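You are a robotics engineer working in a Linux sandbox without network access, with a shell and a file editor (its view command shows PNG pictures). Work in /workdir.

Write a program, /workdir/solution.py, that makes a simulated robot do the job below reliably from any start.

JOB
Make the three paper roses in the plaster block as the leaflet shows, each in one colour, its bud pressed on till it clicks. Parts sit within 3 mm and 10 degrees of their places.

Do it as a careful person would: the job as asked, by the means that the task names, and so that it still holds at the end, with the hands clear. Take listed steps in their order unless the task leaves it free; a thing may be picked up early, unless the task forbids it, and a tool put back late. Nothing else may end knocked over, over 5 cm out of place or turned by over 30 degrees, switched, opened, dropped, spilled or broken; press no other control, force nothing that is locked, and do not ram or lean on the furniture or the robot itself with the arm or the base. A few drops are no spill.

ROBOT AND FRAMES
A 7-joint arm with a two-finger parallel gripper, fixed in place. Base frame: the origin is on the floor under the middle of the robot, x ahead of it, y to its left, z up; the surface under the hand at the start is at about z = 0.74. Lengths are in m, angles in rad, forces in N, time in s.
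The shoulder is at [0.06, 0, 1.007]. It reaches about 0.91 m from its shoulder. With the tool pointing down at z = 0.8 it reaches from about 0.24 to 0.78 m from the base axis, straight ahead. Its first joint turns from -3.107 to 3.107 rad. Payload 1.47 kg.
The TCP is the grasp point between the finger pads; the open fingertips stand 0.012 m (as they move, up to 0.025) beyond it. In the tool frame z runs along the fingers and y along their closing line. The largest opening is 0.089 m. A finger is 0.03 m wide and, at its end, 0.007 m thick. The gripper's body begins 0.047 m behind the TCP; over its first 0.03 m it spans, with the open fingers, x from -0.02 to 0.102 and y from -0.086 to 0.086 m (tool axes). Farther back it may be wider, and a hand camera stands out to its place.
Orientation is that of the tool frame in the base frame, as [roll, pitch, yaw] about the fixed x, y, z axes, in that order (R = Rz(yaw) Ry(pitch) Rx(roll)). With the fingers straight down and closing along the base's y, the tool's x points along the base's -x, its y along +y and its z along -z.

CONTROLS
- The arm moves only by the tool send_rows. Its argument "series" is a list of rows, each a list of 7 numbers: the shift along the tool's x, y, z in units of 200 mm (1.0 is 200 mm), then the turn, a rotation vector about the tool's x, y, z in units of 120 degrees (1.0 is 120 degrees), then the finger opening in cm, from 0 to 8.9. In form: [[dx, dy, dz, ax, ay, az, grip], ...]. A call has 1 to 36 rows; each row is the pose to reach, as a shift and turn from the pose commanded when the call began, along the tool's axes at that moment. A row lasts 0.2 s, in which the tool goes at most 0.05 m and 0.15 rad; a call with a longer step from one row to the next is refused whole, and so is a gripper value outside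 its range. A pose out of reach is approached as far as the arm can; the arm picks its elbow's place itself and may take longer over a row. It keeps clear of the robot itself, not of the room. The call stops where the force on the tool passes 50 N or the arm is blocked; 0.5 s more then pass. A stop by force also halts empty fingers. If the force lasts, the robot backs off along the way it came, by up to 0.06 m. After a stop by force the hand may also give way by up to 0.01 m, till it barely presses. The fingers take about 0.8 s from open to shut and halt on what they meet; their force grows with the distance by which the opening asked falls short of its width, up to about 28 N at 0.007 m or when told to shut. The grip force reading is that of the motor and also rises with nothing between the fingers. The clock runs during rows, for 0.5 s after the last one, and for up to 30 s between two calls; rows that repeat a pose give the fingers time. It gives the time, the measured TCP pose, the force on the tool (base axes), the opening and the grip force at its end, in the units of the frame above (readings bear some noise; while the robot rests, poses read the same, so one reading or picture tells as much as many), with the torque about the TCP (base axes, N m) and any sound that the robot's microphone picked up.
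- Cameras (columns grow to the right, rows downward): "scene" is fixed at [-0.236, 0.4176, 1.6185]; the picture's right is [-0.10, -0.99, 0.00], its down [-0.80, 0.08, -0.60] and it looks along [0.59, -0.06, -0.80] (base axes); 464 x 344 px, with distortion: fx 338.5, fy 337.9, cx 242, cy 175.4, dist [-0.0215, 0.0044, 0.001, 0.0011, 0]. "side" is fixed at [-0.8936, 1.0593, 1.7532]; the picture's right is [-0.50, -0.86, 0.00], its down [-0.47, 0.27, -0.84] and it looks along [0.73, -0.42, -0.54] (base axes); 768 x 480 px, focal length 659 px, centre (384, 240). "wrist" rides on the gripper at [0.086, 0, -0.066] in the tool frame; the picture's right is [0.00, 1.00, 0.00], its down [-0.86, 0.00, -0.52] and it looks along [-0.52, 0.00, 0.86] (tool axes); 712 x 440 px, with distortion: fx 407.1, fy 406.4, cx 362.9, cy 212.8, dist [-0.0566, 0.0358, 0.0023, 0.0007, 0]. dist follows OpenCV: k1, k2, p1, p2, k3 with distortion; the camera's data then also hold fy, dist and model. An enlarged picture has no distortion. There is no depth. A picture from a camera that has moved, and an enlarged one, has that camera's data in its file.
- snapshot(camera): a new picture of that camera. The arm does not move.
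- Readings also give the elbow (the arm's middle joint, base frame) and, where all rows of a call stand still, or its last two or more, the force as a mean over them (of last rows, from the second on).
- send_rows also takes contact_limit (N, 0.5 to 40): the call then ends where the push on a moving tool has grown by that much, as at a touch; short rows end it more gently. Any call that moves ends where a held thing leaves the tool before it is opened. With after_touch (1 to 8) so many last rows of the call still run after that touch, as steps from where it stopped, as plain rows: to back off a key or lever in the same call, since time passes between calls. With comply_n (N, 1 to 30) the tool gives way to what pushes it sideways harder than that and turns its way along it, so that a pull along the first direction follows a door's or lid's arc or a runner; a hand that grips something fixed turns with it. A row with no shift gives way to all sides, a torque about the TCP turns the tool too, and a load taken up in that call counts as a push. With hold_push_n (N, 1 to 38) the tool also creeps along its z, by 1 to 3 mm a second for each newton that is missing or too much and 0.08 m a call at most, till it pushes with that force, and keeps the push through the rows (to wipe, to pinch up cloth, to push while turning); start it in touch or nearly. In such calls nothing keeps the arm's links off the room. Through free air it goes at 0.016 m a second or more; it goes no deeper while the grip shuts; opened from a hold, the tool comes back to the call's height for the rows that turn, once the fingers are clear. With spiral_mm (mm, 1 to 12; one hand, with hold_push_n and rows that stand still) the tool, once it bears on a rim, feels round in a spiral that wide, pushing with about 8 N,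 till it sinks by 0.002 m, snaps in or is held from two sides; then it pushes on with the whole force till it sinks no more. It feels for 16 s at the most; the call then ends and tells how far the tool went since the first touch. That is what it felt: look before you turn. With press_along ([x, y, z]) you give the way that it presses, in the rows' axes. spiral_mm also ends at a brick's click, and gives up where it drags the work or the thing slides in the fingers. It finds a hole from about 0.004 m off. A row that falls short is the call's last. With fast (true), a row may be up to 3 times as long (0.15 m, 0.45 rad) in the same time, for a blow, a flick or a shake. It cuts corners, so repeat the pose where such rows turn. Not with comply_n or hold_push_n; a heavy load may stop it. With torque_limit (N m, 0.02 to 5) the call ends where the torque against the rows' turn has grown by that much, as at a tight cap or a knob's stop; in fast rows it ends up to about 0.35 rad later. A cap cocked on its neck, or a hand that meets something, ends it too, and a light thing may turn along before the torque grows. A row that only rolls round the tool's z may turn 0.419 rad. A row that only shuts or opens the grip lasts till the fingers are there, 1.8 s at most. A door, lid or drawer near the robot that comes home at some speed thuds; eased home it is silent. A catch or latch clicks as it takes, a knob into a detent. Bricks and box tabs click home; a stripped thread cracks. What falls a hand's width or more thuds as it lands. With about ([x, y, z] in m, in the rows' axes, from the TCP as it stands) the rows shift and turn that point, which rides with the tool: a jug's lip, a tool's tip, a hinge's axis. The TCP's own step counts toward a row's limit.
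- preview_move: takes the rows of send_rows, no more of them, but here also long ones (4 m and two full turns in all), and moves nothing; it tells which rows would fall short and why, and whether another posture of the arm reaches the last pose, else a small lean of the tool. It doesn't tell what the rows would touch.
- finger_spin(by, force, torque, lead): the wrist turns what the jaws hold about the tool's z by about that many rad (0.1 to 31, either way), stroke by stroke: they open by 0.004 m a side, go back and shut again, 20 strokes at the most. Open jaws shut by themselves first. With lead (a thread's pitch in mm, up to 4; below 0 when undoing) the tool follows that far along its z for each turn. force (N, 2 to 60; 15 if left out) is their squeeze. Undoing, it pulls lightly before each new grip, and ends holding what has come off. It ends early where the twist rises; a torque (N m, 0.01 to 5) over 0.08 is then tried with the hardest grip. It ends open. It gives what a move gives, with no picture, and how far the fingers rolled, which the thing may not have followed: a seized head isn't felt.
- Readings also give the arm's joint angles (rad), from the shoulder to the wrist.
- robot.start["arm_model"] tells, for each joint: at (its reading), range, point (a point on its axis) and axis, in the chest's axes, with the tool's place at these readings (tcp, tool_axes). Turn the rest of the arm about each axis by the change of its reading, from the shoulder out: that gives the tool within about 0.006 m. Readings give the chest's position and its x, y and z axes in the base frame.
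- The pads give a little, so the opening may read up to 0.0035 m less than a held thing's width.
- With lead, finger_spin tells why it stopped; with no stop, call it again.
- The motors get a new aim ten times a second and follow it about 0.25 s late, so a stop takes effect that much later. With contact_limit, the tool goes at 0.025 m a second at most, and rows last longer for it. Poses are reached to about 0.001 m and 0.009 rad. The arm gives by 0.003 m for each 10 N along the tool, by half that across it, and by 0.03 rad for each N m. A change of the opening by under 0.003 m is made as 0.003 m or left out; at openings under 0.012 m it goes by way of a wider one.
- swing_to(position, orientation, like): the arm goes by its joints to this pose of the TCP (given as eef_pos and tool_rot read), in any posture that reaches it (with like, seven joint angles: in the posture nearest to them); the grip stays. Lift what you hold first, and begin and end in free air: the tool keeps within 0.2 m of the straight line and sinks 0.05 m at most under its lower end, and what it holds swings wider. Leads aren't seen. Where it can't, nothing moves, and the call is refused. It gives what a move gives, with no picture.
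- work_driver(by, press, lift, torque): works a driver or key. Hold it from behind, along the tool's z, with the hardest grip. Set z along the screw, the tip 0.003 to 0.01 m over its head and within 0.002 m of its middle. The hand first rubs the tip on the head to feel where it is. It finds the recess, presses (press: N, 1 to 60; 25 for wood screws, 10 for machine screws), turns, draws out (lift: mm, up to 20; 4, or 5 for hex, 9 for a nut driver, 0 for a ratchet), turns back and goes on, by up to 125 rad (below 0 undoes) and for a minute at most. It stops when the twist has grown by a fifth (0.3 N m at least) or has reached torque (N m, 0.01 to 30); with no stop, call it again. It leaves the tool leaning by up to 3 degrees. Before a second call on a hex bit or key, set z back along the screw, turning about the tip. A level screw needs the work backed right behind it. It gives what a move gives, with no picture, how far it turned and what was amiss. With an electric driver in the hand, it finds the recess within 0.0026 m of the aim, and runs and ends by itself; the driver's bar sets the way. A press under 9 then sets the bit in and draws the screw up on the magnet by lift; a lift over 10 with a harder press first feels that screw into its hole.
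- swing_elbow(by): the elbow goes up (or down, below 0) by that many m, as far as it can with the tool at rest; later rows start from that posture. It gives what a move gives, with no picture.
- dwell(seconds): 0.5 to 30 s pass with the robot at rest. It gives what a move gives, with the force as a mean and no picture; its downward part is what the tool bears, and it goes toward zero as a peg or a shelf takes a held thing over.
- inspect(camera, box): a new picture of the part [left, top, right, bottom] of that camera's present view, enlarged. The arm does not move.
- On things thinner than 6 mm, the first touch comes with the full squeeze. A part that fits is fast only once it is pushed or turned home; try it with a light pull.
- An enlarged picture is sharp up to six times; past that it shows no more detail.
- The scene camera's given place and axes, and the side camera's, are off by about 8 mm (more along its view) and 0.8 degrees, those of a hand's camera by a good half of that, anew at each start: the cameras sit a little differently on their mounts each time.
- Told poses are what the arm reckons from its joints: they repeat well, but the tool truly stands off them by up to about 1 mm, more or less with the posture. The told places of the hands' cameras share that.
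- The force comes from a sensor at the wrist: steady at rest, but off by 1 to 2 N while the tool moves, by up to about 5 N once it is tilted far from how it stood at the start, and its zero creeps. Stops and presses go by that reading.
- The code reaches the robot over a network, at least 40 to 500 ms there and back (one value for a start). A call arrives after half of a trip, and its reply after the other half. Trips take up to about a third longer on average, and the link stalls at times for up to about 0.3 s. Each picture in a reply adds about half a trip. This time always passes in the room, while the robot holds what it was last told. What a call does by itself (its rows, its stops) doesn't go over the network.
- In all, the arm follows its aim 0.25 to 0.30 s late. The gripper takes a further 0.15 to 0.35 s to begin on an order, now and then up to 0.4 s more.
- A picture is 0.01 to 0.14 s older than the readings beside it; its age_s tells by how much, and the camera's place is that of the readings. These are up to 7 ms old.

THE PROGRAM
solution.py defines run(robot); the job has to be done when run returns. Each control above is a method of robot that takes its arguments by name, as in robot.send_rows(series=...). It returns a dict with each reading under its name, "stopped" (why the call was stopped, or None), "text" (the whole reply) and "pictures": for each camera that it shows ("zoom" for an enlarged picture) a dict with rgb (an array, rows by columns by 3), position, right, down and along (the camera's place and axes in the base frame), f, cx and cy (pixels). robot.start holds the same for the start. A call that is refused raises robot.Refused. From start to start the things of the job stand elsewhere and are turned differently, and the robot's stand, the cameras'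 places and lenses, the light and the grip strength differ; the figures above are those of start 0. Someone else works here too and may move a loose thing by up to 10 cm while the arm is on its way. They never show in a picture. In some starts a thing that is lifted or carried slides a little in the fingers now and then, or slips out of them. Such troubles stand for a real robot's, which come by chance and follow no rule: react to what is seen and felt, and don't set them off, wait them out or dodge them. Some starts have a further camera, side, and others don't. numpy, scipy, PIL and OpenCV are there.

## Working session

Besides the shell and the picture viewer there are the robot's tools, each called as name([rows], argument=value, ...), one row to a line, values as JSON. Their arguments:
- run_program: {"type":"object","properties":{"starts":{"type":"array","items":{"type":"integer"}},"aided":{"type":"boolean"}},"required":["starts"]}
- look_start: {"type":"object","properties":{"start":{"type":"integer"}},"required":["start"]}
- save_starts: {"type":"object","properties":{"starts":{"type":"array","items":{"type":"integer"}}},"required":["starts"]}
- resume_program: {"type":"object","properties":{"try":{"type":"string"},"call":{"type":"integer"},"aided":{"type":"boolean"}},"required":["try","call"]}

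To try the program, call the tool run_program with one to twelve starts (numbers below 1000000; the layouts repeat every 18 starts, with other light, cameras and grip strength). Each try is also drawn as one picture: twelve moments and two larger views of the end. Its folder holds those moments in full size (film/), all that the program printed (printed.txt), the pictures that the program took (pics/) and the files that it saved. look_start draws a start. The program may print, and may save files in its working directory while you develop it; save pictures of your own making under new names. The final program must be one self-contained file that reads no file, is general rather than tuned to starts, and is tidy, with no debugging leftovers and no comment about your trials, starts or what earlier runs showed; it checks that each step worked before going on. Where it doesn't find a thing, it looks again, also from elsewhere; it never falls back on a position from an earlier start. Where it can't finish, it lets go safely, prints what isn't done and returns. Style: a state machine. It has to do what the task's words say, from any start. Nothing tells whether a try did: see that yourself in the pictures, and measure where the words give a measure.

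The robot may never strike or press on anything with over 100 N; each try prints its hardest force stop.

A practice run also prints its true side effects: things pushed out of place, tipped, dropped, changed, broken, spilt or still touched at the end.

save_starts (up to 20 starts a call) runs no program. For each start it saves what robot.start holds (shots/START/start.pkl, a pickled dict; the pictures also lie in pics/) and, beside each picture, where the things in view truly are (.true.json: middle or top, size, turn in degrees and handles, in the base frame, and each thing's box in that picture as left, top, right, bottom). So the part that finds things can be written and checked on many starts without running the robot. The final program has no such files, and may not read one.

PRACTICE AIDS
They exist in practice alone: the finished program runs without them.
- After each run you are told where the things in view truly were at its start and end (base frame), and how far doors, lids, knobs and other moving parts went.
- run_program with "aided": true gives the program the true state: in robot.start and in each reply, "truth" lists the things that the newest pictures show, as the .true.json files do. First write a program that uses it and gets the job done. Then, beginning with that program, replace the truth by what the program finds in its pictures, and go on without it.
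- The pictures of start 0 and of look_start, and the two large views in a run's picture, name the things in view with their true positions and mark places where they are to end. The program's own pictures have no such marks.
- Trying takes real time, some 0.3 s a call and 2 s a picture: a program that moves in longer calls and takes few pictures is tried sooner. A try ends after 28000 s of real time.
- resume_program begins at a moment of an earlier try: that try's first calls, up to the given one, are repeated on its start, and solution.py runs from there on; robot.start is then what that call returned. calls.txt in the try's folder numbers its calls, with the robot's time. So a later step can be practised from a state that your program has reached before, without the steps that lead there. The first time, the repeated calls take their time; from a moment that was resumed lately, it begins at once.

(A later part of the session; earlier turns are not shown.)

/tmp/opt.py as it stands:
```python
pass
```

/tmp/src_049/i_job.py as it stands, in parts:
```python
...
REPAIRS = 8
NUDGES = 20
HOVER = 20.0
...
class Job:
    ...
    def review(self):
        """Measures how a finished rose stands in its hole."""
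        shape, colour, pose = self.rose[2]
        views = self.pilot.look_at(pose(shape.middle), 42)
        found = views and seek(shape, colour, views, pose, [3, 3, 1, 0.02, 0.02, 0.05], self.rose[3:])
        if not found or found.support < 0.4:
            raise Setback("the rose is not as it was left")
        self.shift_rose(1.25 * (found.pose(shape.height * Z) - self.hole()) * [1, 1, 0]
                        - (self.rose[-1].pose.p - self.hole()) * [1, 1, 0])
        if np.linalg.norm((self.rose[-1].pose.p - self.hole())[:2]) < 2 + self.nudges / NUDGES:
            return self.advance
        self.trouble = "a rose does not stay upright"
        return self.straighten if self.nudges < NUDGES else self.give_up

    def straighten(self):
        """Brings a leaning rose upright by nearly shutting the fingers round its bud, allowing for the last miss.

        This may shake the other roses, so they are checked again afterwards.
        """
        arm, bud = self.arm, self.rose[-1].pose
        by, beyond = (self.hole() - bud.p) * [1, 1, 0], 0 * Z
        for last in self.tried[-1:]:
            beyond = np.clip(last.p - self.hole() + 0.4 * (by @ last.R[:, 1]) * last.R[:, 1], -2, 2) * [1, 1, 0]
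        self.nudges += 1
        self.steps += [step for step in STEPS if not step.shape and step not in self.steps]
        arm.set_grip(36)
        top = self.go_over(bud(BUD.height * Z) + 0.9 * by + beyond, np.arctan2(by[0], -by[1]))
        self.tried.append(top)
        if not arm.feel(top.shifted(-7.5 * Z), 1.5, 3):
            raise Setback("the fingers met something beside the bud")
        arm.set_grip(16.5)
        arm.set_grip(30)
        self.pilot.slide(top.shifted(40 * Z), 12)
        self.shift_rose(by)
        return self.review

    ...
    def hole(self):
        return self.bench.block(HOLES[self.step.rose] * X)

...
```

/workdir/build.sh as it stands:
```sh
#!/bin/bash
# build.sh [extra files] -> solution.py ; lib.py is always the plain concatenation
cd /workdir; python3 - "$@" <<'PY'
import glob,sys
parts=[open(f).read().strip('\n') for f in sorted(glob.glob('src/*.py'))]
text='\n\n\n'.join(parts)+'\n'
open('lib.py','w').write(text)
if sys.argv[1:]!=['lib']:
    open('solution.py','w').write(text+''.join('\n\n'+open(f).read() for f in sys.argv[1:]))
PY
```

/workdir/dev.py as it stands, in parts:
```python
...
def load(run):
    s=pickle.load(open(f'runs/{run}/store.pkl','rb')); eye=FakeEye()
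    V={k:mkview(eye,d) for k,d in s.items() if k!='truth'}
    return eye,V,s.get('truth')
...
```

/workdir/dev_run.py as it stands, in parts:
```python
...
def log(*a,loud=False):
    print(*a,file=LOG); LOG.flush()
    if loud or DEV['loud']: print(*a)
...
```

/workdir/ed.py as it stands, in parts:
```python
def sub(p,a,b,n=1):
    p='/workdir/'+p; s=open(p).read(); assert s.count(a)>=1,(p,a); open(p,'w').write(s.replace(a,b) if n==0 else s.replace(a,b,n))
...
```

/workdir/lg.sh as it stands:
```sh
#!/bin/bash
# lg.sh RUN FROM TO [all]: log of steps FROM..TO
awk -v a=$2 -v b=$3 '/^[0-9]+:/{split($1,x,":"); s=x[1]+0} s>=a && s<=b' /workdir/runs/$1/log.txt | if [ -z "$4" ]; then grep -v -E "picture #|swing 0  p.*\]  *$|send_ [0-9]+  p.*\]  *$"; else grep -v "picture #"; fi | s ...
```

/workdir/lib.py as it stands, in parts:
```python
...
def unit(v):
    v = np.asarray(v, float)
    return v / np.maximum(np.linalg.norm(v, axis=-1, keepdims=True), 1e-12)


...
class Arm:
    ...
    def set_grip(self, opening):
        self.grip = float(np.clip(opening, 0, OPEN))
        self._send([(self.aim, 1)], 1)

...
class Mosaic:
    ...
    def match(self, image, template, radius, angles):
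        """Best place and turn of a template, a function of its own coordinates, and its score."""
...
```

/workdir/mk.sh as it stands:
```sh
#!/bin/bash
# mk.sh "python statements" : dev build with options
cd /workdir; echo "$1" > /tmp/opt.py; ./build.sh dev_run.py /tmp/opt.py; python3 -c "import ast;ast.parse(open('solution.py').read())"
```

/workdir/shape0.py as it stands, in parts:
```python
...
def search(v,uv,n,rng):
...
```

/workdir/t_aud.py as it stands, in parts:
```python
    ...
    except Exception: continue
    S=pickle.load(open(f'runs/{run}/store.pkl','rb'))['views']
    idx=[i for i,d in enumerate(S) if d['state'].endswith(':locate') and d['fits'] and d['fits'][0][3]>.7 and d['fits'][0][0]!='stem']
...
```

```bash
cd /workdir && cat > t_nud.py <<'E'
import re,sys,pickle,glob,numpy as np
np.set_printoptions(precision=1,suppress=True)
for run in sorted(sum([glob.glob('runs/'+a+'*') for a in sys.argv[1:]],[])):
    ck=pickle.load(open(run+'/ck.pkl','rb'))['ck']
    p,R=ck[18]['block']; L=open(run+'/log.txt').read().split('\n'); st=None; print('==',run)
    for i,l in enumerate(L):
        m=re.match(r'(\d+):(\w+)',l)
        if m: st=m[2]; k=int(m[1])-18; continue
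        if k<0: continue
        if st=='review' and 'seek large' in l:
            q=np.float64(re.search(r'n \d+ \[(.*?)\]',l)[1].split()); t=float(re.search(r'tilt (\S+)',l)[1])
            print(f'  rose {k} at {((q-p)@R-[80*(k-1),0,0])} t{t}')
        if st=='straighten' and re.search(r' w 1[4-7]\.',l):
            q=np.float64(re.search(r' p \[(.*?)\]',l)[1].split()); print(f'     push {k} tcp {((q-p)@R-[80*(k-1),0,0])}',re.search(r' w .*',l)[0])
E
python3 t_nud.py 049_start74 049_start78 049_start81 | awk '/push/{printf "%s ->", $0; next} {print}' | sed 's/  */ /g'
```

```text
== runs/049_start74
 rose 0 at [ 1.9 -1.3 79.2] t1.3
 push 0 tcp [ 0.1 0. 137.2] w 16.0/0 F [-0.3 0.9 0.9] -> rose 0 at [-1.6 0.8 79.1] t0.3
 push 0 tcp [ 0.5 -0.7 138.2] w 16.0/0 F [-0.4 0.8 0.7] -> rose 0 at [-0.3 0.4 79.3] t0.2
 rose 1 at [-0. 1.8 79.4] t0.7
 push 1 tcp [ -0.4 0.3 137.7] w 16.0/0 F [-0.6 0.8 0.8] -> rose 1 at [-0.2 -2.2 79.3] t0.6
 push 1 tcp [ -0.4 1.2 138. ] w 16.0/0 F [-0.5 1. 0.8] -> rose 1 at [-0.8 2.2 79.2] t0.8
 push 1 tcp [ -0.5 0.3 137.9] w 16.0/0 F [-0.4 0.8 1. ] -> rose 1 at [ 1.9 -2. 79.3] t0.8
 push 1 tcp [ -0.7 1.8 137.6] w 16.0/0 F [-0.1 0.7 0.7] -> rose 1 at [-2.3 1.9 79.6] t1.0
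 push 1 tcp [ 0.3 0.6 138. ] w 16.0/0 F [-0.4 0.5 0.8] -> rose 1 at [ 1.6 -2. 79.4] t0.7
 push 1 tcp [ -0.5 1.6 138.2] w 16.0/0 F [-0.3 0.8 0.6] -> rose 1 at [-0.5 0.3 79.3] t0.0
 rose 2 at [ 2.2 -1.9 79.3] t1.0
 push 2 tcp [ 0. -0.3 138.1] w 16.0/0 F [0.2 1. 0.5] -> rose 2 at [-0.7 0.2 79.3] t0.4
 rose 0 at [-0.1 0.2 79.3] t0.1
 rose 1 at [-2.2 2.2 79.3] t1.0
 push 1 tcp [ -0.7 0.6 137.5] w 16.0/0 F [-0.4 0.7 0.7] -> rose 1 at [ 2. -1.9 79.4] t0.8
 push 1 tcp [ -1.1 1.2 137.7] w 16.0/0 F [-0.2 0.8 0.5] -> rose 1 at [-2.3 2.3 79.2] t0.9
 push 1 tcp [ -0.9 0.6 137.7] w 16.0/0 F [-0.4 0.5 0.6] -> rose 1 at [ 2. -1.9 79.4] t0.9
 push 1 tcp [ -1.4 0.8 138.2] w 16.0/0 F [0.3 1. 0.7] -> rose 1 at [-2.3 2.1 79.2] t0.9
 push 1 tcp [ -0.1 0.2 138.2] w 16.0/0 F [-0.4 1. 0.4] -> rose 1 at [ 1.6 -2. 79.3] t0.7
 push 1 tcp [ -1.1 1.2 137.7] w 16.0/0 F [-0.1 0.7 0.8] -> rose 1 at [-2.3 2.3 79.2] t0.9
 push 1 tcp [ -0.6 0.1 137.9] w 16.0/0 F [-0.4 0.9 0.7] -> rose 1 at [ 1.9 -1.9 79.4] t0.8
 push 1 tcp [ -1.2 0.7 138.3] w 16.0/0 F [-0.1 1. 1.1] -> rose 1 at [-1.4 1.2 79.3] t0.4
 rose 0 at [ 0.1 0.2 79.2] t0.2
 rose 2 at [-0.4 0.1 79.2] t0.4
== runs/049_start78
 rose 0 at [ 3. -3. 78.8] t1.8
 push 0 tcp [ 0.5 -0.8 137.7] w 15.9/0 F [-0.4 0.6 -0.3] -> rose 0 at [ 2.3 -2.4 78.9] t1.7
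 push 0 tcp [ -0.2 0.6 138.3] w 15.9/0 F [0. 0.3 0. ] -> rose 0 at [-0.8 0.1 79. ] t0.3
 rose 1 at [-0.4 -2.4 79.1] t1.5
 push 1 tcp [ 0.3 -0.2 138.3] w 16.8/0 F [-0.3 0.5 0. ] -> rose 1 at [ 0. -2.9 79.5] t1.2
 push 1 tcp [ 0.3 0.6 138.2] w 16.8/0 F [-0.2 0.4 0. ] -> rose 1 at [ 0.1 -2.9 79.6] t1.1
 push 1 tcp [ 0.2 1.9 137.9] w 16.8/0 F [-0.4 0.2 0. ] -> rose 1 at [-2.1 -2.8 79.4] t1.4
 push 1 tcp [ 0.8 2.2 138. ] w 16.8/0 F [-0.2 0.1 -0.4] -> rose 1 at [ 1. -2.8 79.4] t1.1
 push 1 tcp [ 1. 2.4 138.2] w 16.8/0 F [-0.2 0.1 0. ] -> rose 1 at [-1.5 -2.9 79.4] t1.2
 push 1 tcp [ 0.6 2. 138.3] w 16.8/0 F [-0.1 -0.1 -0.2] -> rose 1 at [ 1. -2.5 79.3] t1.0
 push 1 tcp [ 0.8 2. 138.1] w 16.8/0 F [ 0. -0.1 0. ] -> rose 1 at [-1.2 -2.4 79.2] t1.0
 push 1 tcp [ 0.6 2.6 138.4] w 16.8/0 F [-0.3 0.3 -0.2] -> rose 1 at [ 0.9 -2.2 79.4] t0.9
 push 1 tcp [ 1.4 2.2 138.1] w 16.8/0 F [-0.3 -0.2 -0.2] -> rose 1 at [-0.5 1.9 79.2] t0.6
 push 1 tcp [ 1.3 1.7 138. ] w 16.8/0 F [-0.2 -0.1 -0.2] -> rose 1 at [-2.4 0.6 79.4] t0.9
 push 1 tcp [ 1.2 1.1 138. ] w 16.8/0 F [-0.1 0. -0.3] -> rose 1 at [ 1.9 -1.1 79.4] t0.7
 push 1 tcp [ 0.2 1. 137.8] w 16.8/0 F [-0.2 -0.2 -0.4] -> rose 1 at [-0.3 1.1 79.5] t0.4
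 rose 2 at [-0.1 -0.4 79.6] t0.4
 rose 0 at [-1. 1.2 79.3] t0.2
== runs/049_start81
 rose 0 at [-2.9 -2.4 79. ] t1.9
 push 0 tcp [ -0.1 0. 137.1] w 16.1/0 F [0.2 0.3 0.7] -> rose 0 at [-0.1 -0.3 79. ] t0.4
 rose 1 at [-0.6 -2.4 79.2] t0.9
 push 1 tcp [ -0.1 -0.5 137.8] w 16.1/0 F [0. 0.4 0.7] -> rose 1 at [ 0.3 1.5 79. ] t0.2
 rose 2 at [ 3.2 -2.2 78.9] t1.8
 push 2 tcp [ 0.3 -0.5 137.5] w 16.8/0 F [0.1 0.3 0.6] -> rose 2 at [ 3.2 -2.3 79. ] t1.7
 push 2 tcp [ -0.9 0.5 137.5] w 16.8/0 F [0.2 0.2 0.8] -> rose 2 at [ 3.3 -2.3 79.1] t1.5
 push 2 tcp [ -1.2 1. 137.4] w 16.8/0 F [0. 0.1 0.8] -> rose 2 at [ 2.7 -2.2 78.9] t1.5
 push 2 tcp [ -0.9 1.4 137.6] w 16.8/0 F [0.2 0.2 0.8] -> rose 2 at [ 2.6 -2.2 79. ] t1.4
 push 2 tcp [ -1. 2.4 137.6] w 16.8/0 F [0.1 0.1 0.4] -> rose 2 at [ 2.7 -2.2 79. ] t1.3
 push 2 tcp [ -0.8 2.3 137.9] w 16.8/0 F [ 0.1 -0.1 0.5] -> rose 2 at [ 2.5 -2.2 79.1] t1.3
 push 2 tcp [ -0.8 2.2 137.5] w 16.8/0 F [ 0.1 -0.3 0.6] -> rose 2 at [ 2.4 -2.2 79.2] t1.1
 push 2 tcp [ -0.7 2.2 137.4] w 16.8/0 F [ 0.4 -0.2 0.6] -> rose 2 at [ 2.2 -1.5 79. ] t1.0
 push 2 tcp [ -0.7 2.7 137.2] w 16.8/0 F [ 0.4 -0.1 0.5] -> rose 2 at [ 2.1 -1.2 79. ] t1.0
 push 2 tcp [ -1.3 2.6 137.6] w 16.8/0 F [ 0.3 -0.3 0.5] -> rose 2 at [-1.4 0.7 79.2] t0.8
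 rose 0 at [ 0.2 -0.1 78.8] t0.2
 rose 1 at [ 0.6 1.5 79. ] t0.3
```

```bash
cd /workdir; python3 - <<'E'
from ed import *
p='src/i_job.py'
sub(p,'NUDGES = 20','NUDGES = 40')
sub(p,'< 2 + self.nudges / NUDGES:','< 2 + 0.02 * self.nudges:')
sub(p,'''            beyond = np.clip(last.p - self.hole() + 0.4 * (by @ last.R[:, 1]) * last.R[:, 1], -2, 2) * [1, 1, 0]
''','''            change = 0.8 / (1 + len(self.tried)) * (by @ last.R[:, 1]) * last.R[:, 1]
            beyond = (last.p - self.hole() + change) * [1, 1, 0]
            beyond = unit(beyond) * min(np.linalg.norm(beyond), 3)
''')
sub(p,'0.9 * by + beyond','by + beyond')
sub(p,'arm.set_grip(16.5)','arm.set_grip(16.2)')
E
python3 ck.py 049_start74; python3 ck.py 049_start81; ./mk.sh "DEV['resume']=('049_start81',18)"
```

```text
{0: 51, 1: 83, 2: 115, 3: 151, 4: 180, 5: 212, 6: 246, 7: 279, 8: 308, 9: 338, 10: 371, 11: 405, 12: 438, 13: 480, 14: 509, 15: 538, 16: 578, 17: 618, 18: 664, 19: 693, 20: 771, 21: 901}
{0: 51, 1: 82, 2: 111, 3: 141, 4: 174, 5: 205, 6: 240, 7: 273, 8: 304, 9: 333, 10: 370, 11: 407, 12: 436, 13: 468, 14: 501, 15: 533, 16: 578, 17: 642, 18: 686, 19: 700, 20: 717, 21: 859}
```

resume_program(try="049_start81", call=686)

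```text
start 81: the program ran to its end; ended at 2010 s after 607 calls; force stops 0; side effects: none; picture: runs/050_start81/film.png
truly, at the start (base frame, m): plaster block middle [0.465, 0.046, 0.765], turned -71.0 degrees; rose stem middle [0.542, 0.445, 0.815], turned -87.0 degrees; green calyx middle [0.452, 0.35, 0.763], turned -87.0 degrees; red large petal ring middle [0.461, 0.236, 0.756], turned -148.0 degrees; red medium petal ring middle [0.302, -0.246, 0.753], turned -22.0 degrees; red small petal ring middle [0.485, 0.502, 0.751], turned 20.0 degrees; rose stem middle [0.552, 0.265, 0.815], turned -87.0 degrees; green calyx middle [0.362, 0.255, 0.763], turned -87.0 degrees; cream large petal ring middle [0.547, 0.355, 0.767], turned -87.0 degrees; cream medium petal ring middle [0.406, -0.137, 0.756], turned 166.0 degrees; cream small petal ring middle [0.423, -0.262, 0.756], turned 52.0 degrees; rose stem middle [0.562, -0.181, 0.815], turned -96.0 degrees; green calyx middle [0.544, -0.36, 0.763], turned -96.0 degrees; pink large petal ring middle [0.489, -0.153, 0.756], turned -103.0 degrees; pink medium petal ring middle [0.388, 0.496, 0.752], turned -107.0 degrees; pink small petal ring middle [0.42, -0.351, 0.756], turned 140.0 degrees
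truly, at the end (base frame, m): plaster block middle [0.465, 0.046, 0.765], turned -71.0 degrees; rose stem middle [0.465, 0.046, 0.824], turned -71.0 degrees; green calyx middle [0.465, 0.047, 0.868], turned -11.0 degrees; red large petal ring middle [0.44, 0.121, 0.877], turned 78.0 degrees; red medium petal ring middle [0.44, 0.121, 0.883], turned 169.0 degrees; red small petal ring middle [0.44, 0.121, 0.888], turned 138.0 degrees; rose stem middle [0.491, -0.031, 0.825], turned -72.0 degrees; green calyx middle [0.44, 0.122, 0.868], turned -71.0 degrees; cream large petal ring middle [0.465, 0.047, 0.877], turned -41.0 degrees; cream medium petal ring middle [0.465, 0.047, 0.883], turned 49.0 degrees; cream small petal ring middle [0.465, 0.047, 0.888], turned -161.0 degrees; rose stem middle [0.44, 0.121, 0.824], turned -71.0 degrees; green calyx middle [0.492, -0.033, 0.868], turned 108.0 degrees; pink large petal ring middle [0.492, -0.033, 0.877], turned 138.0 degrees; pink medium petal ring middle [0.492, -0.033, 0.883], turned 169.0 degrees; pink small petal ring middle [0.493, -0.033, 0.888], turned 78.0 degrees
SETBACK 18:review None call 687: the arm did not get there
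Stopped because a rose does not stay upright. Not done: check of the pink rose, check of the red rose, check of the cream rose.
END left 3 calls 1293 pictures 103 t 2010 real 1485 cpu 23
```

```bash
cd /workdir && ./mk.sh "DEV['resume']=('049_start74',18)"
```

```text
(no output)
```

resume_program(try="049_start74", call=664)

```text
start 74: the program ran to its end; ended at 1105 s after 119 calls; force stops 0; side effects: none; picture: runs/051_start74/film.png
truly, at the start (base frame, m): plaster block middle [0.486, -0.044, 0.765], turned 18.0 degrees; rose stem middle [0.543, 0.355, 0.815], turned -95.0 degrees; green calyx middle [0.44, 0.274, 0.763], turned -95.0 degrees; red large petal ring middle [0.409, 0.147, 0.755], turned 90.0 degrees; red medium petal ring middle [0.599, -0.282, 0.752], turned 169.0 degrees; red small petal ring middle [0.312, 0.397, 0.756], turned -34.0 degrees; rose stem middle [0.528, 0.176, 0.815], turned -95.0 degrees; green calyx middle [0.338, 0.192, 0.763], turned -95.0 degrees; cream large petal ring middle [0.535, 0.266, 0.767], turned -95.0 degrees; cream medium petal ring middle [0.297, -0.267, 0.756], turned -8.0 degrees; cream small petal ring middle [0.4, -0.325, 0.756], turned -162.0 degrees; rose stem middle [0.522, -0.218, 0.815], turned -80.0 degrees; green calyx middle [0.554, -0.395, 0.763], turned -80.0 degrees; pink large petal ring middle [0.402, -0.405, 0.755], turned -175.0 degrees; pink medium petal ring middle [0.283, 0.314, 0.752], turned -72.0 degrees; pink small petal ring middle [0.334, -0.353, 0.756], turned 145.0 degrees
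truly, at the end (base frame, m): plaster block middle [0.486, -0.044, 0.765], turned 18.0 degrees; rose stem middle [0.486, -0.044, 0.824], turned -161.0 degrees; green calyx middle [0.563, -0.02, 0.868], turned -161.0 degrees; red large petal ring middle [0.564, -0.019, 0.877], turned -12.0 degrees; red medium petal ring middle [0.563, -0.019, 0.883], turned -41.0 degrees; red small petal ring middle [0.563, -0.019, 0.888], turned -72.0 degrees; rose stem middle [0.411, -0.069, 0.824], turned -161.0 degrees; green calyx middle [0.412, -0.069, 0.868], turned -161.0 degrees; cream large petal ring middle [0.487, -0.045, 0.877], turned 168.0 degrees; cream medium petal ring middle [0.487, -0.045, 0.883], turned 139.0 degrees; cream small petal ring middle [0.487, -0.045, 0.888], turned -129.0 degrees; rose stem middle [0.563, -0.019, 0.824], turned -161.0 degrees; green calyx middle [0.487, -0.045, 0.868], turned -161.0 degrees; pink large petal ring middle [0.411, -0.07, 0.877], turned 169.0 degrees; pink medium petal ring middle [0.412, -0.07, 0.883], turned 19.0 degrees; pink small petal ring middle [0.411, -0.07, 0.888], turned 109.0 degrees
The three roses are made.
END left 0 calls 783 pictures 30 t 1105 real 258 cpu 4
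```

```bash
cd /workdir && python3 t_nud.py 050 051 | awk '/push/{printf "%s ->", $0; next} {print}' | sed 's/  */ /g; s/F \[[^]]*\]//'
```

```text
== runs/050_start81
 rose 0 at [-2.9 -0.4 78.7] t1.3
 push 0 tcp [ -0.1 -0.4 138.2] w 16.1/0  -> rose 0 at [ 0.6 0.1 78.9] t0.2
 rose 1 at [ 0.9 -2. 79.1] t0.7
 push 1 tcp [ 0.1 0.1 137.9] w 16.1/0  -> rose 1 at [-0.7 -0.2 79.1] t0.3
 rose 2 at [ 3.1 0.4 79. ] t1.3
 push 2 tcp [ -0. -0.1 137.2] w 16.1/0  -> rose 2 at [ 3.3 0.4 79. ] t1.3
 push 2 tcp [ -1.9 -0.6 137.3] w 16.1/0  -> rose 2 at [ 3.1 0.5 79. ] t1.2
 push 2 tcp [ -2.8 -0.5 137.1] w 16.1/0  -> rose 2 at [ 3.1 0.4 78.6] t1.0
 push 2 tcp [ -3.2 -0.3 137.1] w 15.6/0  -> rose 2 at [ 3.2 0.4 79. ] t1.2
 push 2 tcp [ -3.1 -0.4 137.2] w 15.6/0  -> rose 2 at [ 3.1 0.4 79. ] t1.3
 push 2 tcp [ -3.1 -0.2 137.3] w 15.6/0  -> rose 2 at [ 3.4 0.5 79.2] t1.1
 push 2 tcp [ -2.9 -0.2 137. ] w 15.6/0  -> rose 2 at [ 3. 0.4 78.9] t1.2
 push 2 tcp [ -3.1 -0.6 137.5] w 15.6/0  -> rose 2 at [ 3.3 0.5 79. ] t1.2
 push 2 tcp [ -2.7 -0.5 137.1] w 15.6/0  -> rose 2 at [ 3. 0.5 78.8] t1.4
 push 2 tcp [ -2.6 -0.8 137.3] w 15.6/0  -> rose 2 at [ 3.2 0.5 79. ] t1.2
 push 2 tcp [ -2.8 -0.3 137.2] w 15.6/0  -> rose 2 at [ 3.2 0.4 78.9] t1.2
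 push 2 tcp [ -2.7 -0.1 137.7] w 16.8/0  -> rose 2 at [ 3.3 0.5 78.9] t1.2
 push 2 tcp [ -2.9 -0.3 137.4] w 16.3/0  -> rose 2 at [ 3.2 0.4 79. ] t1.1
 push 2 tcp [ -2.7 -0.4 137.6] w 16.3/0  -> rose 2 at [ 3.1 0.3 79. ] t1.4
 push 2 tcp [ -2.9 -0.3 137.2] w 16.3/0  -> rose 2 at [ 3.2 0.6 78.8] t1.3
 push 2 tcp [ -3. -0.1 136.8] w 16.3/0  -> rose 2 at [ 3.3 0.5 79. ] t1.2
 push 2 tcp [ -3.1 -0.1 137.6] w 16.3/0  -> rose 2 at [ 3.3 0.5 79. ] t1.2
 push 2 tcp [ -2.9 -0.4 137.7] w 16.3/0  -> rose 2 at [ 3.1 0.5 79. ] t1.2
 push 2 tcp [ -3.1 -0.2 137.2] w 16.3/0  -> rose 2 at [ 3.2 0.5 79.1] t1.3
 push 2 tcp [ -2.7 -0.3 137.7] w 16.3/0  -> rose 2 at [ 3.2 0.4 78.8] t1.2
 push 2 tcp [ -2.6 -0.3 137.3] w 16.3/0  -> rose 2 at [ 3.2 0.5 79. ] t1.2
 push 2 tcp [ -3.2 -0.3 137.4] w 16.3/0  -> rose 2 at [ 3.3 0.5 78.9] t1.2
 push 2 tcp [ -2.8 -0.7 137.2] w 16.3/0  -> rose 2 at [ 3.1 0.6 78.9] t1.3
 push 2 tcp [ -2.7 -0.5 137.4] w 16.3/0  -> rose 2 at [ 3.1 0.4 78.9] t1.3
 push 2 tcp [ -3.2 -0.4 137.4] w 16.3/0  -> rose 2 at [ 3.3 0.5 79. ] t1.3
 push 2 tcp [ -3.1 -0.6 137. ] w 16.3/0  -> rose 2 at [ 3.2 0.5 79. ] t1.2
 push 2 tcp [ -2.7 -0.6 137.5] w 16.3/0  -> rose 2 at [ 3.1 0.5 78.9] t1.2
 push 2 tcp [ -2.8 -0.6 137.2] w 16.3/0  -> rose 2 at [ 3.3 0.5 79.1] t1.3
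 push 2 tcp [ -3.2 -0.8 137.3] w 16.1/0  -> rose 2 at [ 3.1 0.5 78.9] t1.2
 push 2 tcp [ -3.2 -0.3 137.3] w 16.1/0  -> rose 2 at [ 3.1 0.4 79. ] t1.2
 push 2 tcp [ -3. -0.5 137.5] w 16.1/0  -> rose 2 at [ 3. 0.6 79. ] t1.3
 push 2 tcp [ -3. -0.5 137. ] w 16.1/0  -> rose 2 at [ 3.1 0.5 79. ] t1.3
 push 2 tcp [ -2.4 -0.5 137.5] w 16.1/0  -> rose 2 at [ 3.1 0.5 78.7] t1.3
 push 2 tcp [ -3. -0.5 137.3] w 16.1/0  -> rose 2 at [ 3.2 0.5 78.8] t1.3
 push 2 tcp [ -2.9 -0.1 137.4] w 16.1/0  -> rose 2 at [ 3.1 0.5 79. ] t1.3
 push 2 tcp [ -3.3 -0.3 137.6] w 16.1/0  -> rose 2 at [ 3.3 0.7 79. ] t1.2
 push 2 tcp [ -2.7 -0.4 137.3] w 16.1/0  -> rose 2 at [ 3.3 0.5 79.1] t1.2
 push 2 tcp [ -2.8 -0.3 137.1] w 16.1/0  -> rose 2 at [ 3.1 0.4 78.8] t1.3
== runs/051_start74
 rose 0 at [ 1.9 -1.6 79.3] t1.2
 push 0 tcp [ -0.2 0.2 137.8] w 16.0/0  -> rose 0 at [-1.2 0.8 79.4] t0.4
 rose 1 at [-0.1 1.6 79.3] t0.7
 push 1 tcp [ -0.4 -0. 138.2] w 16.0/0  -> rose 1 at [-0.3 -2.2 79.5] t0.7
 push 1 tcp [ -0.4 1. 137.9] w 16.0/0  -> rose 1 at [-0.3 0.8 79.2] t0.2
 rose 2 at [ 2.2 -2. 79.4] t0.9
 push 2 tcp [ 0.2 0.2 138.5] w 16.0/0  -> rose 2 at [-0.5 0. 79.4] t0.2
 rose 0 at [-0.6 0.7 79.2] t0.1
 rose 1 at [ 1. 2.1 79.2] t0.9
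 push 1 tcp [ 0.1 0.1 137.7] w 16.0/0  -> rose 1 at [-1. -2.2 79.3] t0.6
 push 1 tcp [ 0.2 1.2 137.3] w 16.0/0  -> rose 1 at [ 0.5 2.2 79.3] t0.9
 push 1 tcp [ 0.2 0.2 137.2] w 16.0/0  -> rose 1 at [ 0.1 -2.1 79.3] t0.7
 push 1 tcp [ 0.5 0.4 137.9] w 16.0/0  -> rose 1 at [-0.1 0.9 79.3] t0.2
 rose 0 at [-1.1 1.1 79.1] t0.1
 rose 2 at [-0.6 0.2 79.2] t0.3
```

```bash
cd /workdir; grep -n "picture #" runs/050_start81/log.txt | tail -2; python3 sv.py 050_start81 101 102; ./lg.sh 050_start81 20 20 all | sed -n '1,32p' | cut -c1-130; ls runs/050_start81/film | tail -4
```

```text
737:   1290 picture #101
739:   1292 picture #102
20:review None 2 call 756 t 1098 real 177
 757 send_ 3 p [ 430.4 29.3 1025.2] w 30.0/0 F [0. 0.3 0.6] 
 759 send_ 5 p [ 422.8 -80.9 1026.3] w 30.0/0 F [0.1 0.5 0.6] 
 seek large ring #[25, 26] sup 0.90 det 0.00 n 181 [491.5 -32.6 868.06] tilt 1.3 spin -41.9 moved [ 1.42 -3.01 0.75] 1.4deg
20:straighten None 2 call 760 t 1101 real 183
 761 send_ 2 p [ 422.8 -80.7 1026.2] w 36.0/0 F [0.1 0.4 0.6] 
 762 swing 0 p [ 443. -84.2 1035.5] w 36.0/0 F [0.1 0.2 0.7] q [ 0.04 -0.59 -0.22 2.49 -0.18 0.87 0.9 ] want [ 0.04 -0.59 -0.22 2.
 763 swing 0 p [ 466.8 -64.5 1034.6] w 36.0/0 F [0. 0.2 0.6] q [ 0. -0.38 -0.12 2.27 -0.1 1.06 1.78] want [-0.02 -0.38 -0.11 2.27 
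 764 swing 0 p [ 490.4 -30.2 1024. ] w 36.0/0 F [0.1 0.1 0.7] q [-0.08 -0.15 0.01 2.05 -0. 1.25 2.64] want [-0.07 -0.16 -0. 2.05 0
 765 send_ 4 p [489.6 -29.5 948. ] w 36.0/0 F [0.1 0. 0.7] 
 766 send_ 15 {'contact_limit': 3} p [490.1 -29.8 926.4] w 36.0/0 F [0.1 0.1 0.8] 
 767 send_ 2 p [490. -29.8 926.3] w 16.1/0 F [0.2 0. 0.8] 
 768 send_ 2 p [490. -29.8 926.3] w 30.0/0 F [0.1 0.1 0.8] 
 769 send_ 5 p [489.4 -29.7 974.3] w 30.0/0 F [0.1 0.2 0.7] 
20:review None 2 call 769 t 1118 real 203
 770 swing 0 p [ 462.6 -1.7 1007.5] w 30.0/0 F [0.2 0.2 0.7] q [-0. -0.45 0.02 2.44 -0.07 0.89 1.45] want [ 0.02 -0.45 0.01 2.44 -
 771 swing 0 p [ 431. 29.1 1025.5] w 30.0/0 F [0.1 0. 0.7] q [ 0.11 -0.77 0.01 2.72 -0.15 0.66 0.28] want [ 0.12 -0.77 -0. 2.72 -0
 773 send_ 5 p [ 423. -81.4 1025.9] w 30.0/0 F [0.1 0.3 0.6] 
 seek large ring #[27, 28] sup 0.90 det 0.00 n 180 [491.61 -32.74 868.06] tilt 1.3 spin -41.9 moved [ 1.53 -3.15 0.75] 1.4deg
20:straighten None 2 call 774 t 1125 real 213
 775 send_ 2 p [ 423. -81.2 1025.8] w 36.0/0 F [0.1 0.3 0.6] 
 776 swing 0 p [ 443.7 -79.9 1032.9] w 36.0/0 F [0. 0.3 0.5] q [-0.02 -0.58 -0.16 2.49 -0.12 0.86 0.85] want [ 0. -0.59 -0.19 2.5 
 777 swing 0 p [ 467.9 -60.3 1032.7] w 36.0/0 F [0.3 0. 0.7] q [-0.07 -0.37 -0.06 2.27 -0.05 1.06 1.74] want [-0.04 -0.37 -0.08 2.
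 778 swing 0 p [ 489.5 -27.7 1024. ] w 36.0/0 F [0.2 0.4 0.6] q [-0.1 -0.16 0.03 2.05 0.01 1.25 2.63] want [-0.07 -0.16 -0. 2.05 0
 779 send_ 4 p [489.2 -27.7 948.3] w 36.0/0 F [0.1 0.2 0.7] 
 780 send_ 15 {'contact_limit': 3} p [489. -28.2 926.4] w 36.0/0 F [0.2 0.1 0.7] 
 781 send_ 2 p [489. -28.2 926.4] w 16.1/0 F [0.2 0.1 0.7] 
 782 send_ 2 p [489. -28.2 926.4] w 30.0/0 F [0.3 0.1 0.6] 
 783 send_ 5 p [488.8 -27.8 974. ] w 30.0/0 F [0.3 0.1 0.6] 
20:review None 2 call 783 t 1142 real 235
 784 swing 0 p [ 461.7 -1.3 1006.4] w 30.0/0 F [ 0. -0.1 0.6] q [-0.01 -0.45 0.03 2.44 -0.07 0.89 1.45] want [ 0.01 -0.45 0.02 2.4
 785 swing 0 p [ 430.9 28.8 1025.5] w 30.0/0 F [0.1 0.2 0.6] q [ 0.11 -0.77 0.01 2.72 -0.15 0.66 0.28] want [ 0.12 -0.77 -0. 2.72 
08_1091s.png
09_1341s.png
10_1650s.png
11_2010s.png
```

View /workdir/v/a.png

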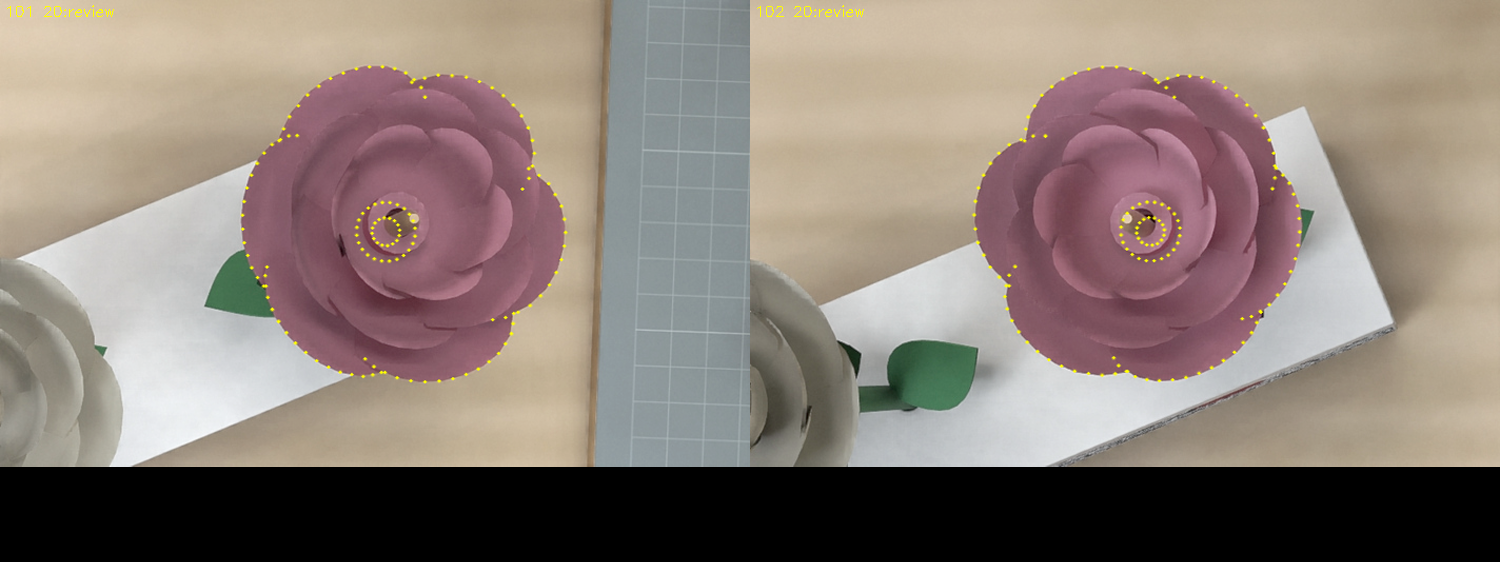

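```bash
cd /workdir && cat > t_buds.py <<'E'
# last review picture of each rose, for all runs with a prefix (dev builds)
import sys,glob,pickle,cv2,numpy as np
rows=[]
for run in sorted(glob.glob('runs/'+sys.argv[1]+'*')):
    V=pickle.load(open(run+'/store.pkl','rb'))['views']; row=[]
    for k in (18,19,20):
        v=[x for x in V if x['state']==f'{k}:review'][-1]; im=cv2.imdecode(v['png'],1); h,w=im.shape[:2]; s=min(h,w)
        im=cv2.resize(im[(h-s)//2:(h+s)//2,(w-s)//2:(w+s)//2],(160,160),interpolation=cv2.INTER_AREA); cv2.putText(im,run[-2:],(2,14),0,.5,(0,255,255)); row.append(im)
    rows.append(np.hstack(row))
while len(rows)%3: rows.append(0*rows[0])
cv2.imwrite('v/a.png',np.vstack([np.hstack(rows[i:i+3]) for i in range(0,len(rows),3)]))
E
python3 t_buds.py 049; ./lg.sh 049_start81 17 17 | grep -v swing | cut -c1-150 | tail -42
```

```text
17:locate bud 2 call 642 t 938 real 1613
 recognise bud #[176, 177] sup 0.81 det 0.80 n 178 [ 472.3 -357.26 753.29] tilt 87.7 spin -85.1 
17:grasp bud 2 call 647 t 942 real 1623
 choose_grasp (0.3s) cost 0.0 open 28 in part: [19.08 -6.83 28. ] tilt 90.0 spin -19.7 tool [ 479.23 -331.01 774.68] tilt 177.7 spin -104.8
 fit bud #[178] sup 0.90 det 0.80 n 91 [ 472.82 -356.78 754.79] tilt 89.6 spin -85.5 moved [0.58 0.48 1.06] 1.9deg
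 654 send_ 9 {'contact_limit': 4} p [ 479.9 -329.8 775. ] w 28.1/0 F [0.4 0.3 0.6] 
 held bud #[179] sup 0.90 det 0.73 n 62 [ 472.67 -356.34 810.64] tilt 89.5 spin -87.6 moved [ 0.04 0.11 -0.04] 1.9deg
 measure_held (0.0s) held [-28.6 0.02 19.07] axis [1. 0.01 0.03]
17:align bud 2 call 657 t 959 real 1642
 seek small ring #[180, 181] sup 0.82 det 0.26 n 255 [490.49 -33.75 877.28] tilt 1.9 spin -41.2 moved [ 0.62 -0.42 -0.52] 1.9deg
 bring (0.0s) err [-0.26 0.45 -0.33] part err [-0.23 0.39 -0.38] at [490.26 -33.36 912.9 ] seat [490.49 -33.75 887.28] cost 4.0 x [ 0. -0.03 1. ] z [-
 held bud #[182] sup 0.90 det 0.78 n 62 [490.42 -33.48 912.99] tilt 0.2 spin -57.0 moved [ 0.12 -0.14 0.09] 0.7deg
 measure_held (0.0s) held [-28.5 0.1 18.94] axis [1. 0.01 0.03]
 seek spike #[180, 181, 182] sup 0.87 det 0.00 n 69 [490.33 -32.91 754.31] tilt 0.0 spin -71.3 moved [-0.24 0.86 0.03] 0.0deg
17:insert bud 2 call 666 t 969 real 1664
 bring (0.0s) err [-0.06 -0.04 0.41] part err [ 0.11 -0.01 0.4 ] at [490.35 -32.9 896.7 ] seat [490.24 -32.89 887.3 ] cost 4.0 x [ 0. -0.03 1. ] z [-0
 669 send_ 9 {'contact_limit': 5} p [495.5 -51.9 914.7] w 15.1/19 F [0.4 0.3 0.4] 
 670 send_ 2 {'contact_limit': 5} p [496.3 -48.7 914.9] w 15.1/19 F [0.3 0.4 0.5] 
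17:release bud 2 call 670 t 976 real 1679
17:press bud 2 call 672 t 980 real 1686
 679 send_ 18 {'contact_limit': 3} p [490.8 -30.2 937.1] w 0.0/16 F [0. 0.1 1.6] STOP 15 
 680 send_ 3 {'contact_limit': 36} p [490.5 -30.1 936.8] w 0.0/17 F [0. 0. 4.4] 
 681 send_ 3 {'contact_limit': 36} p [491. -30.1 936.6] w 0.0/16 F [0. 0.2 7.3] 
 682 send_ 3 {'contact_limit': 36} p [491.5 -30.1 936.3] w 0.0/16 F [ 0. 0.1 10.1] 
 683 send_ 3 {'contact_limit': 36} p [491.8 -30.4 936. ] w 0.0/17 F [ 0. 0.1 11.7] 
 684 send_ 4 {'contact_limit': 36} p [492.1 -30. 935.8] w 0.0/17 F [ 0.1 -0.1 14.4] 
 685 send_ 4 {'contact_limit': 36} p [491.7 -30.5 935. ] w 0.0/16 F [-0.1 -0.1 16.2] ['heard: snap']
```

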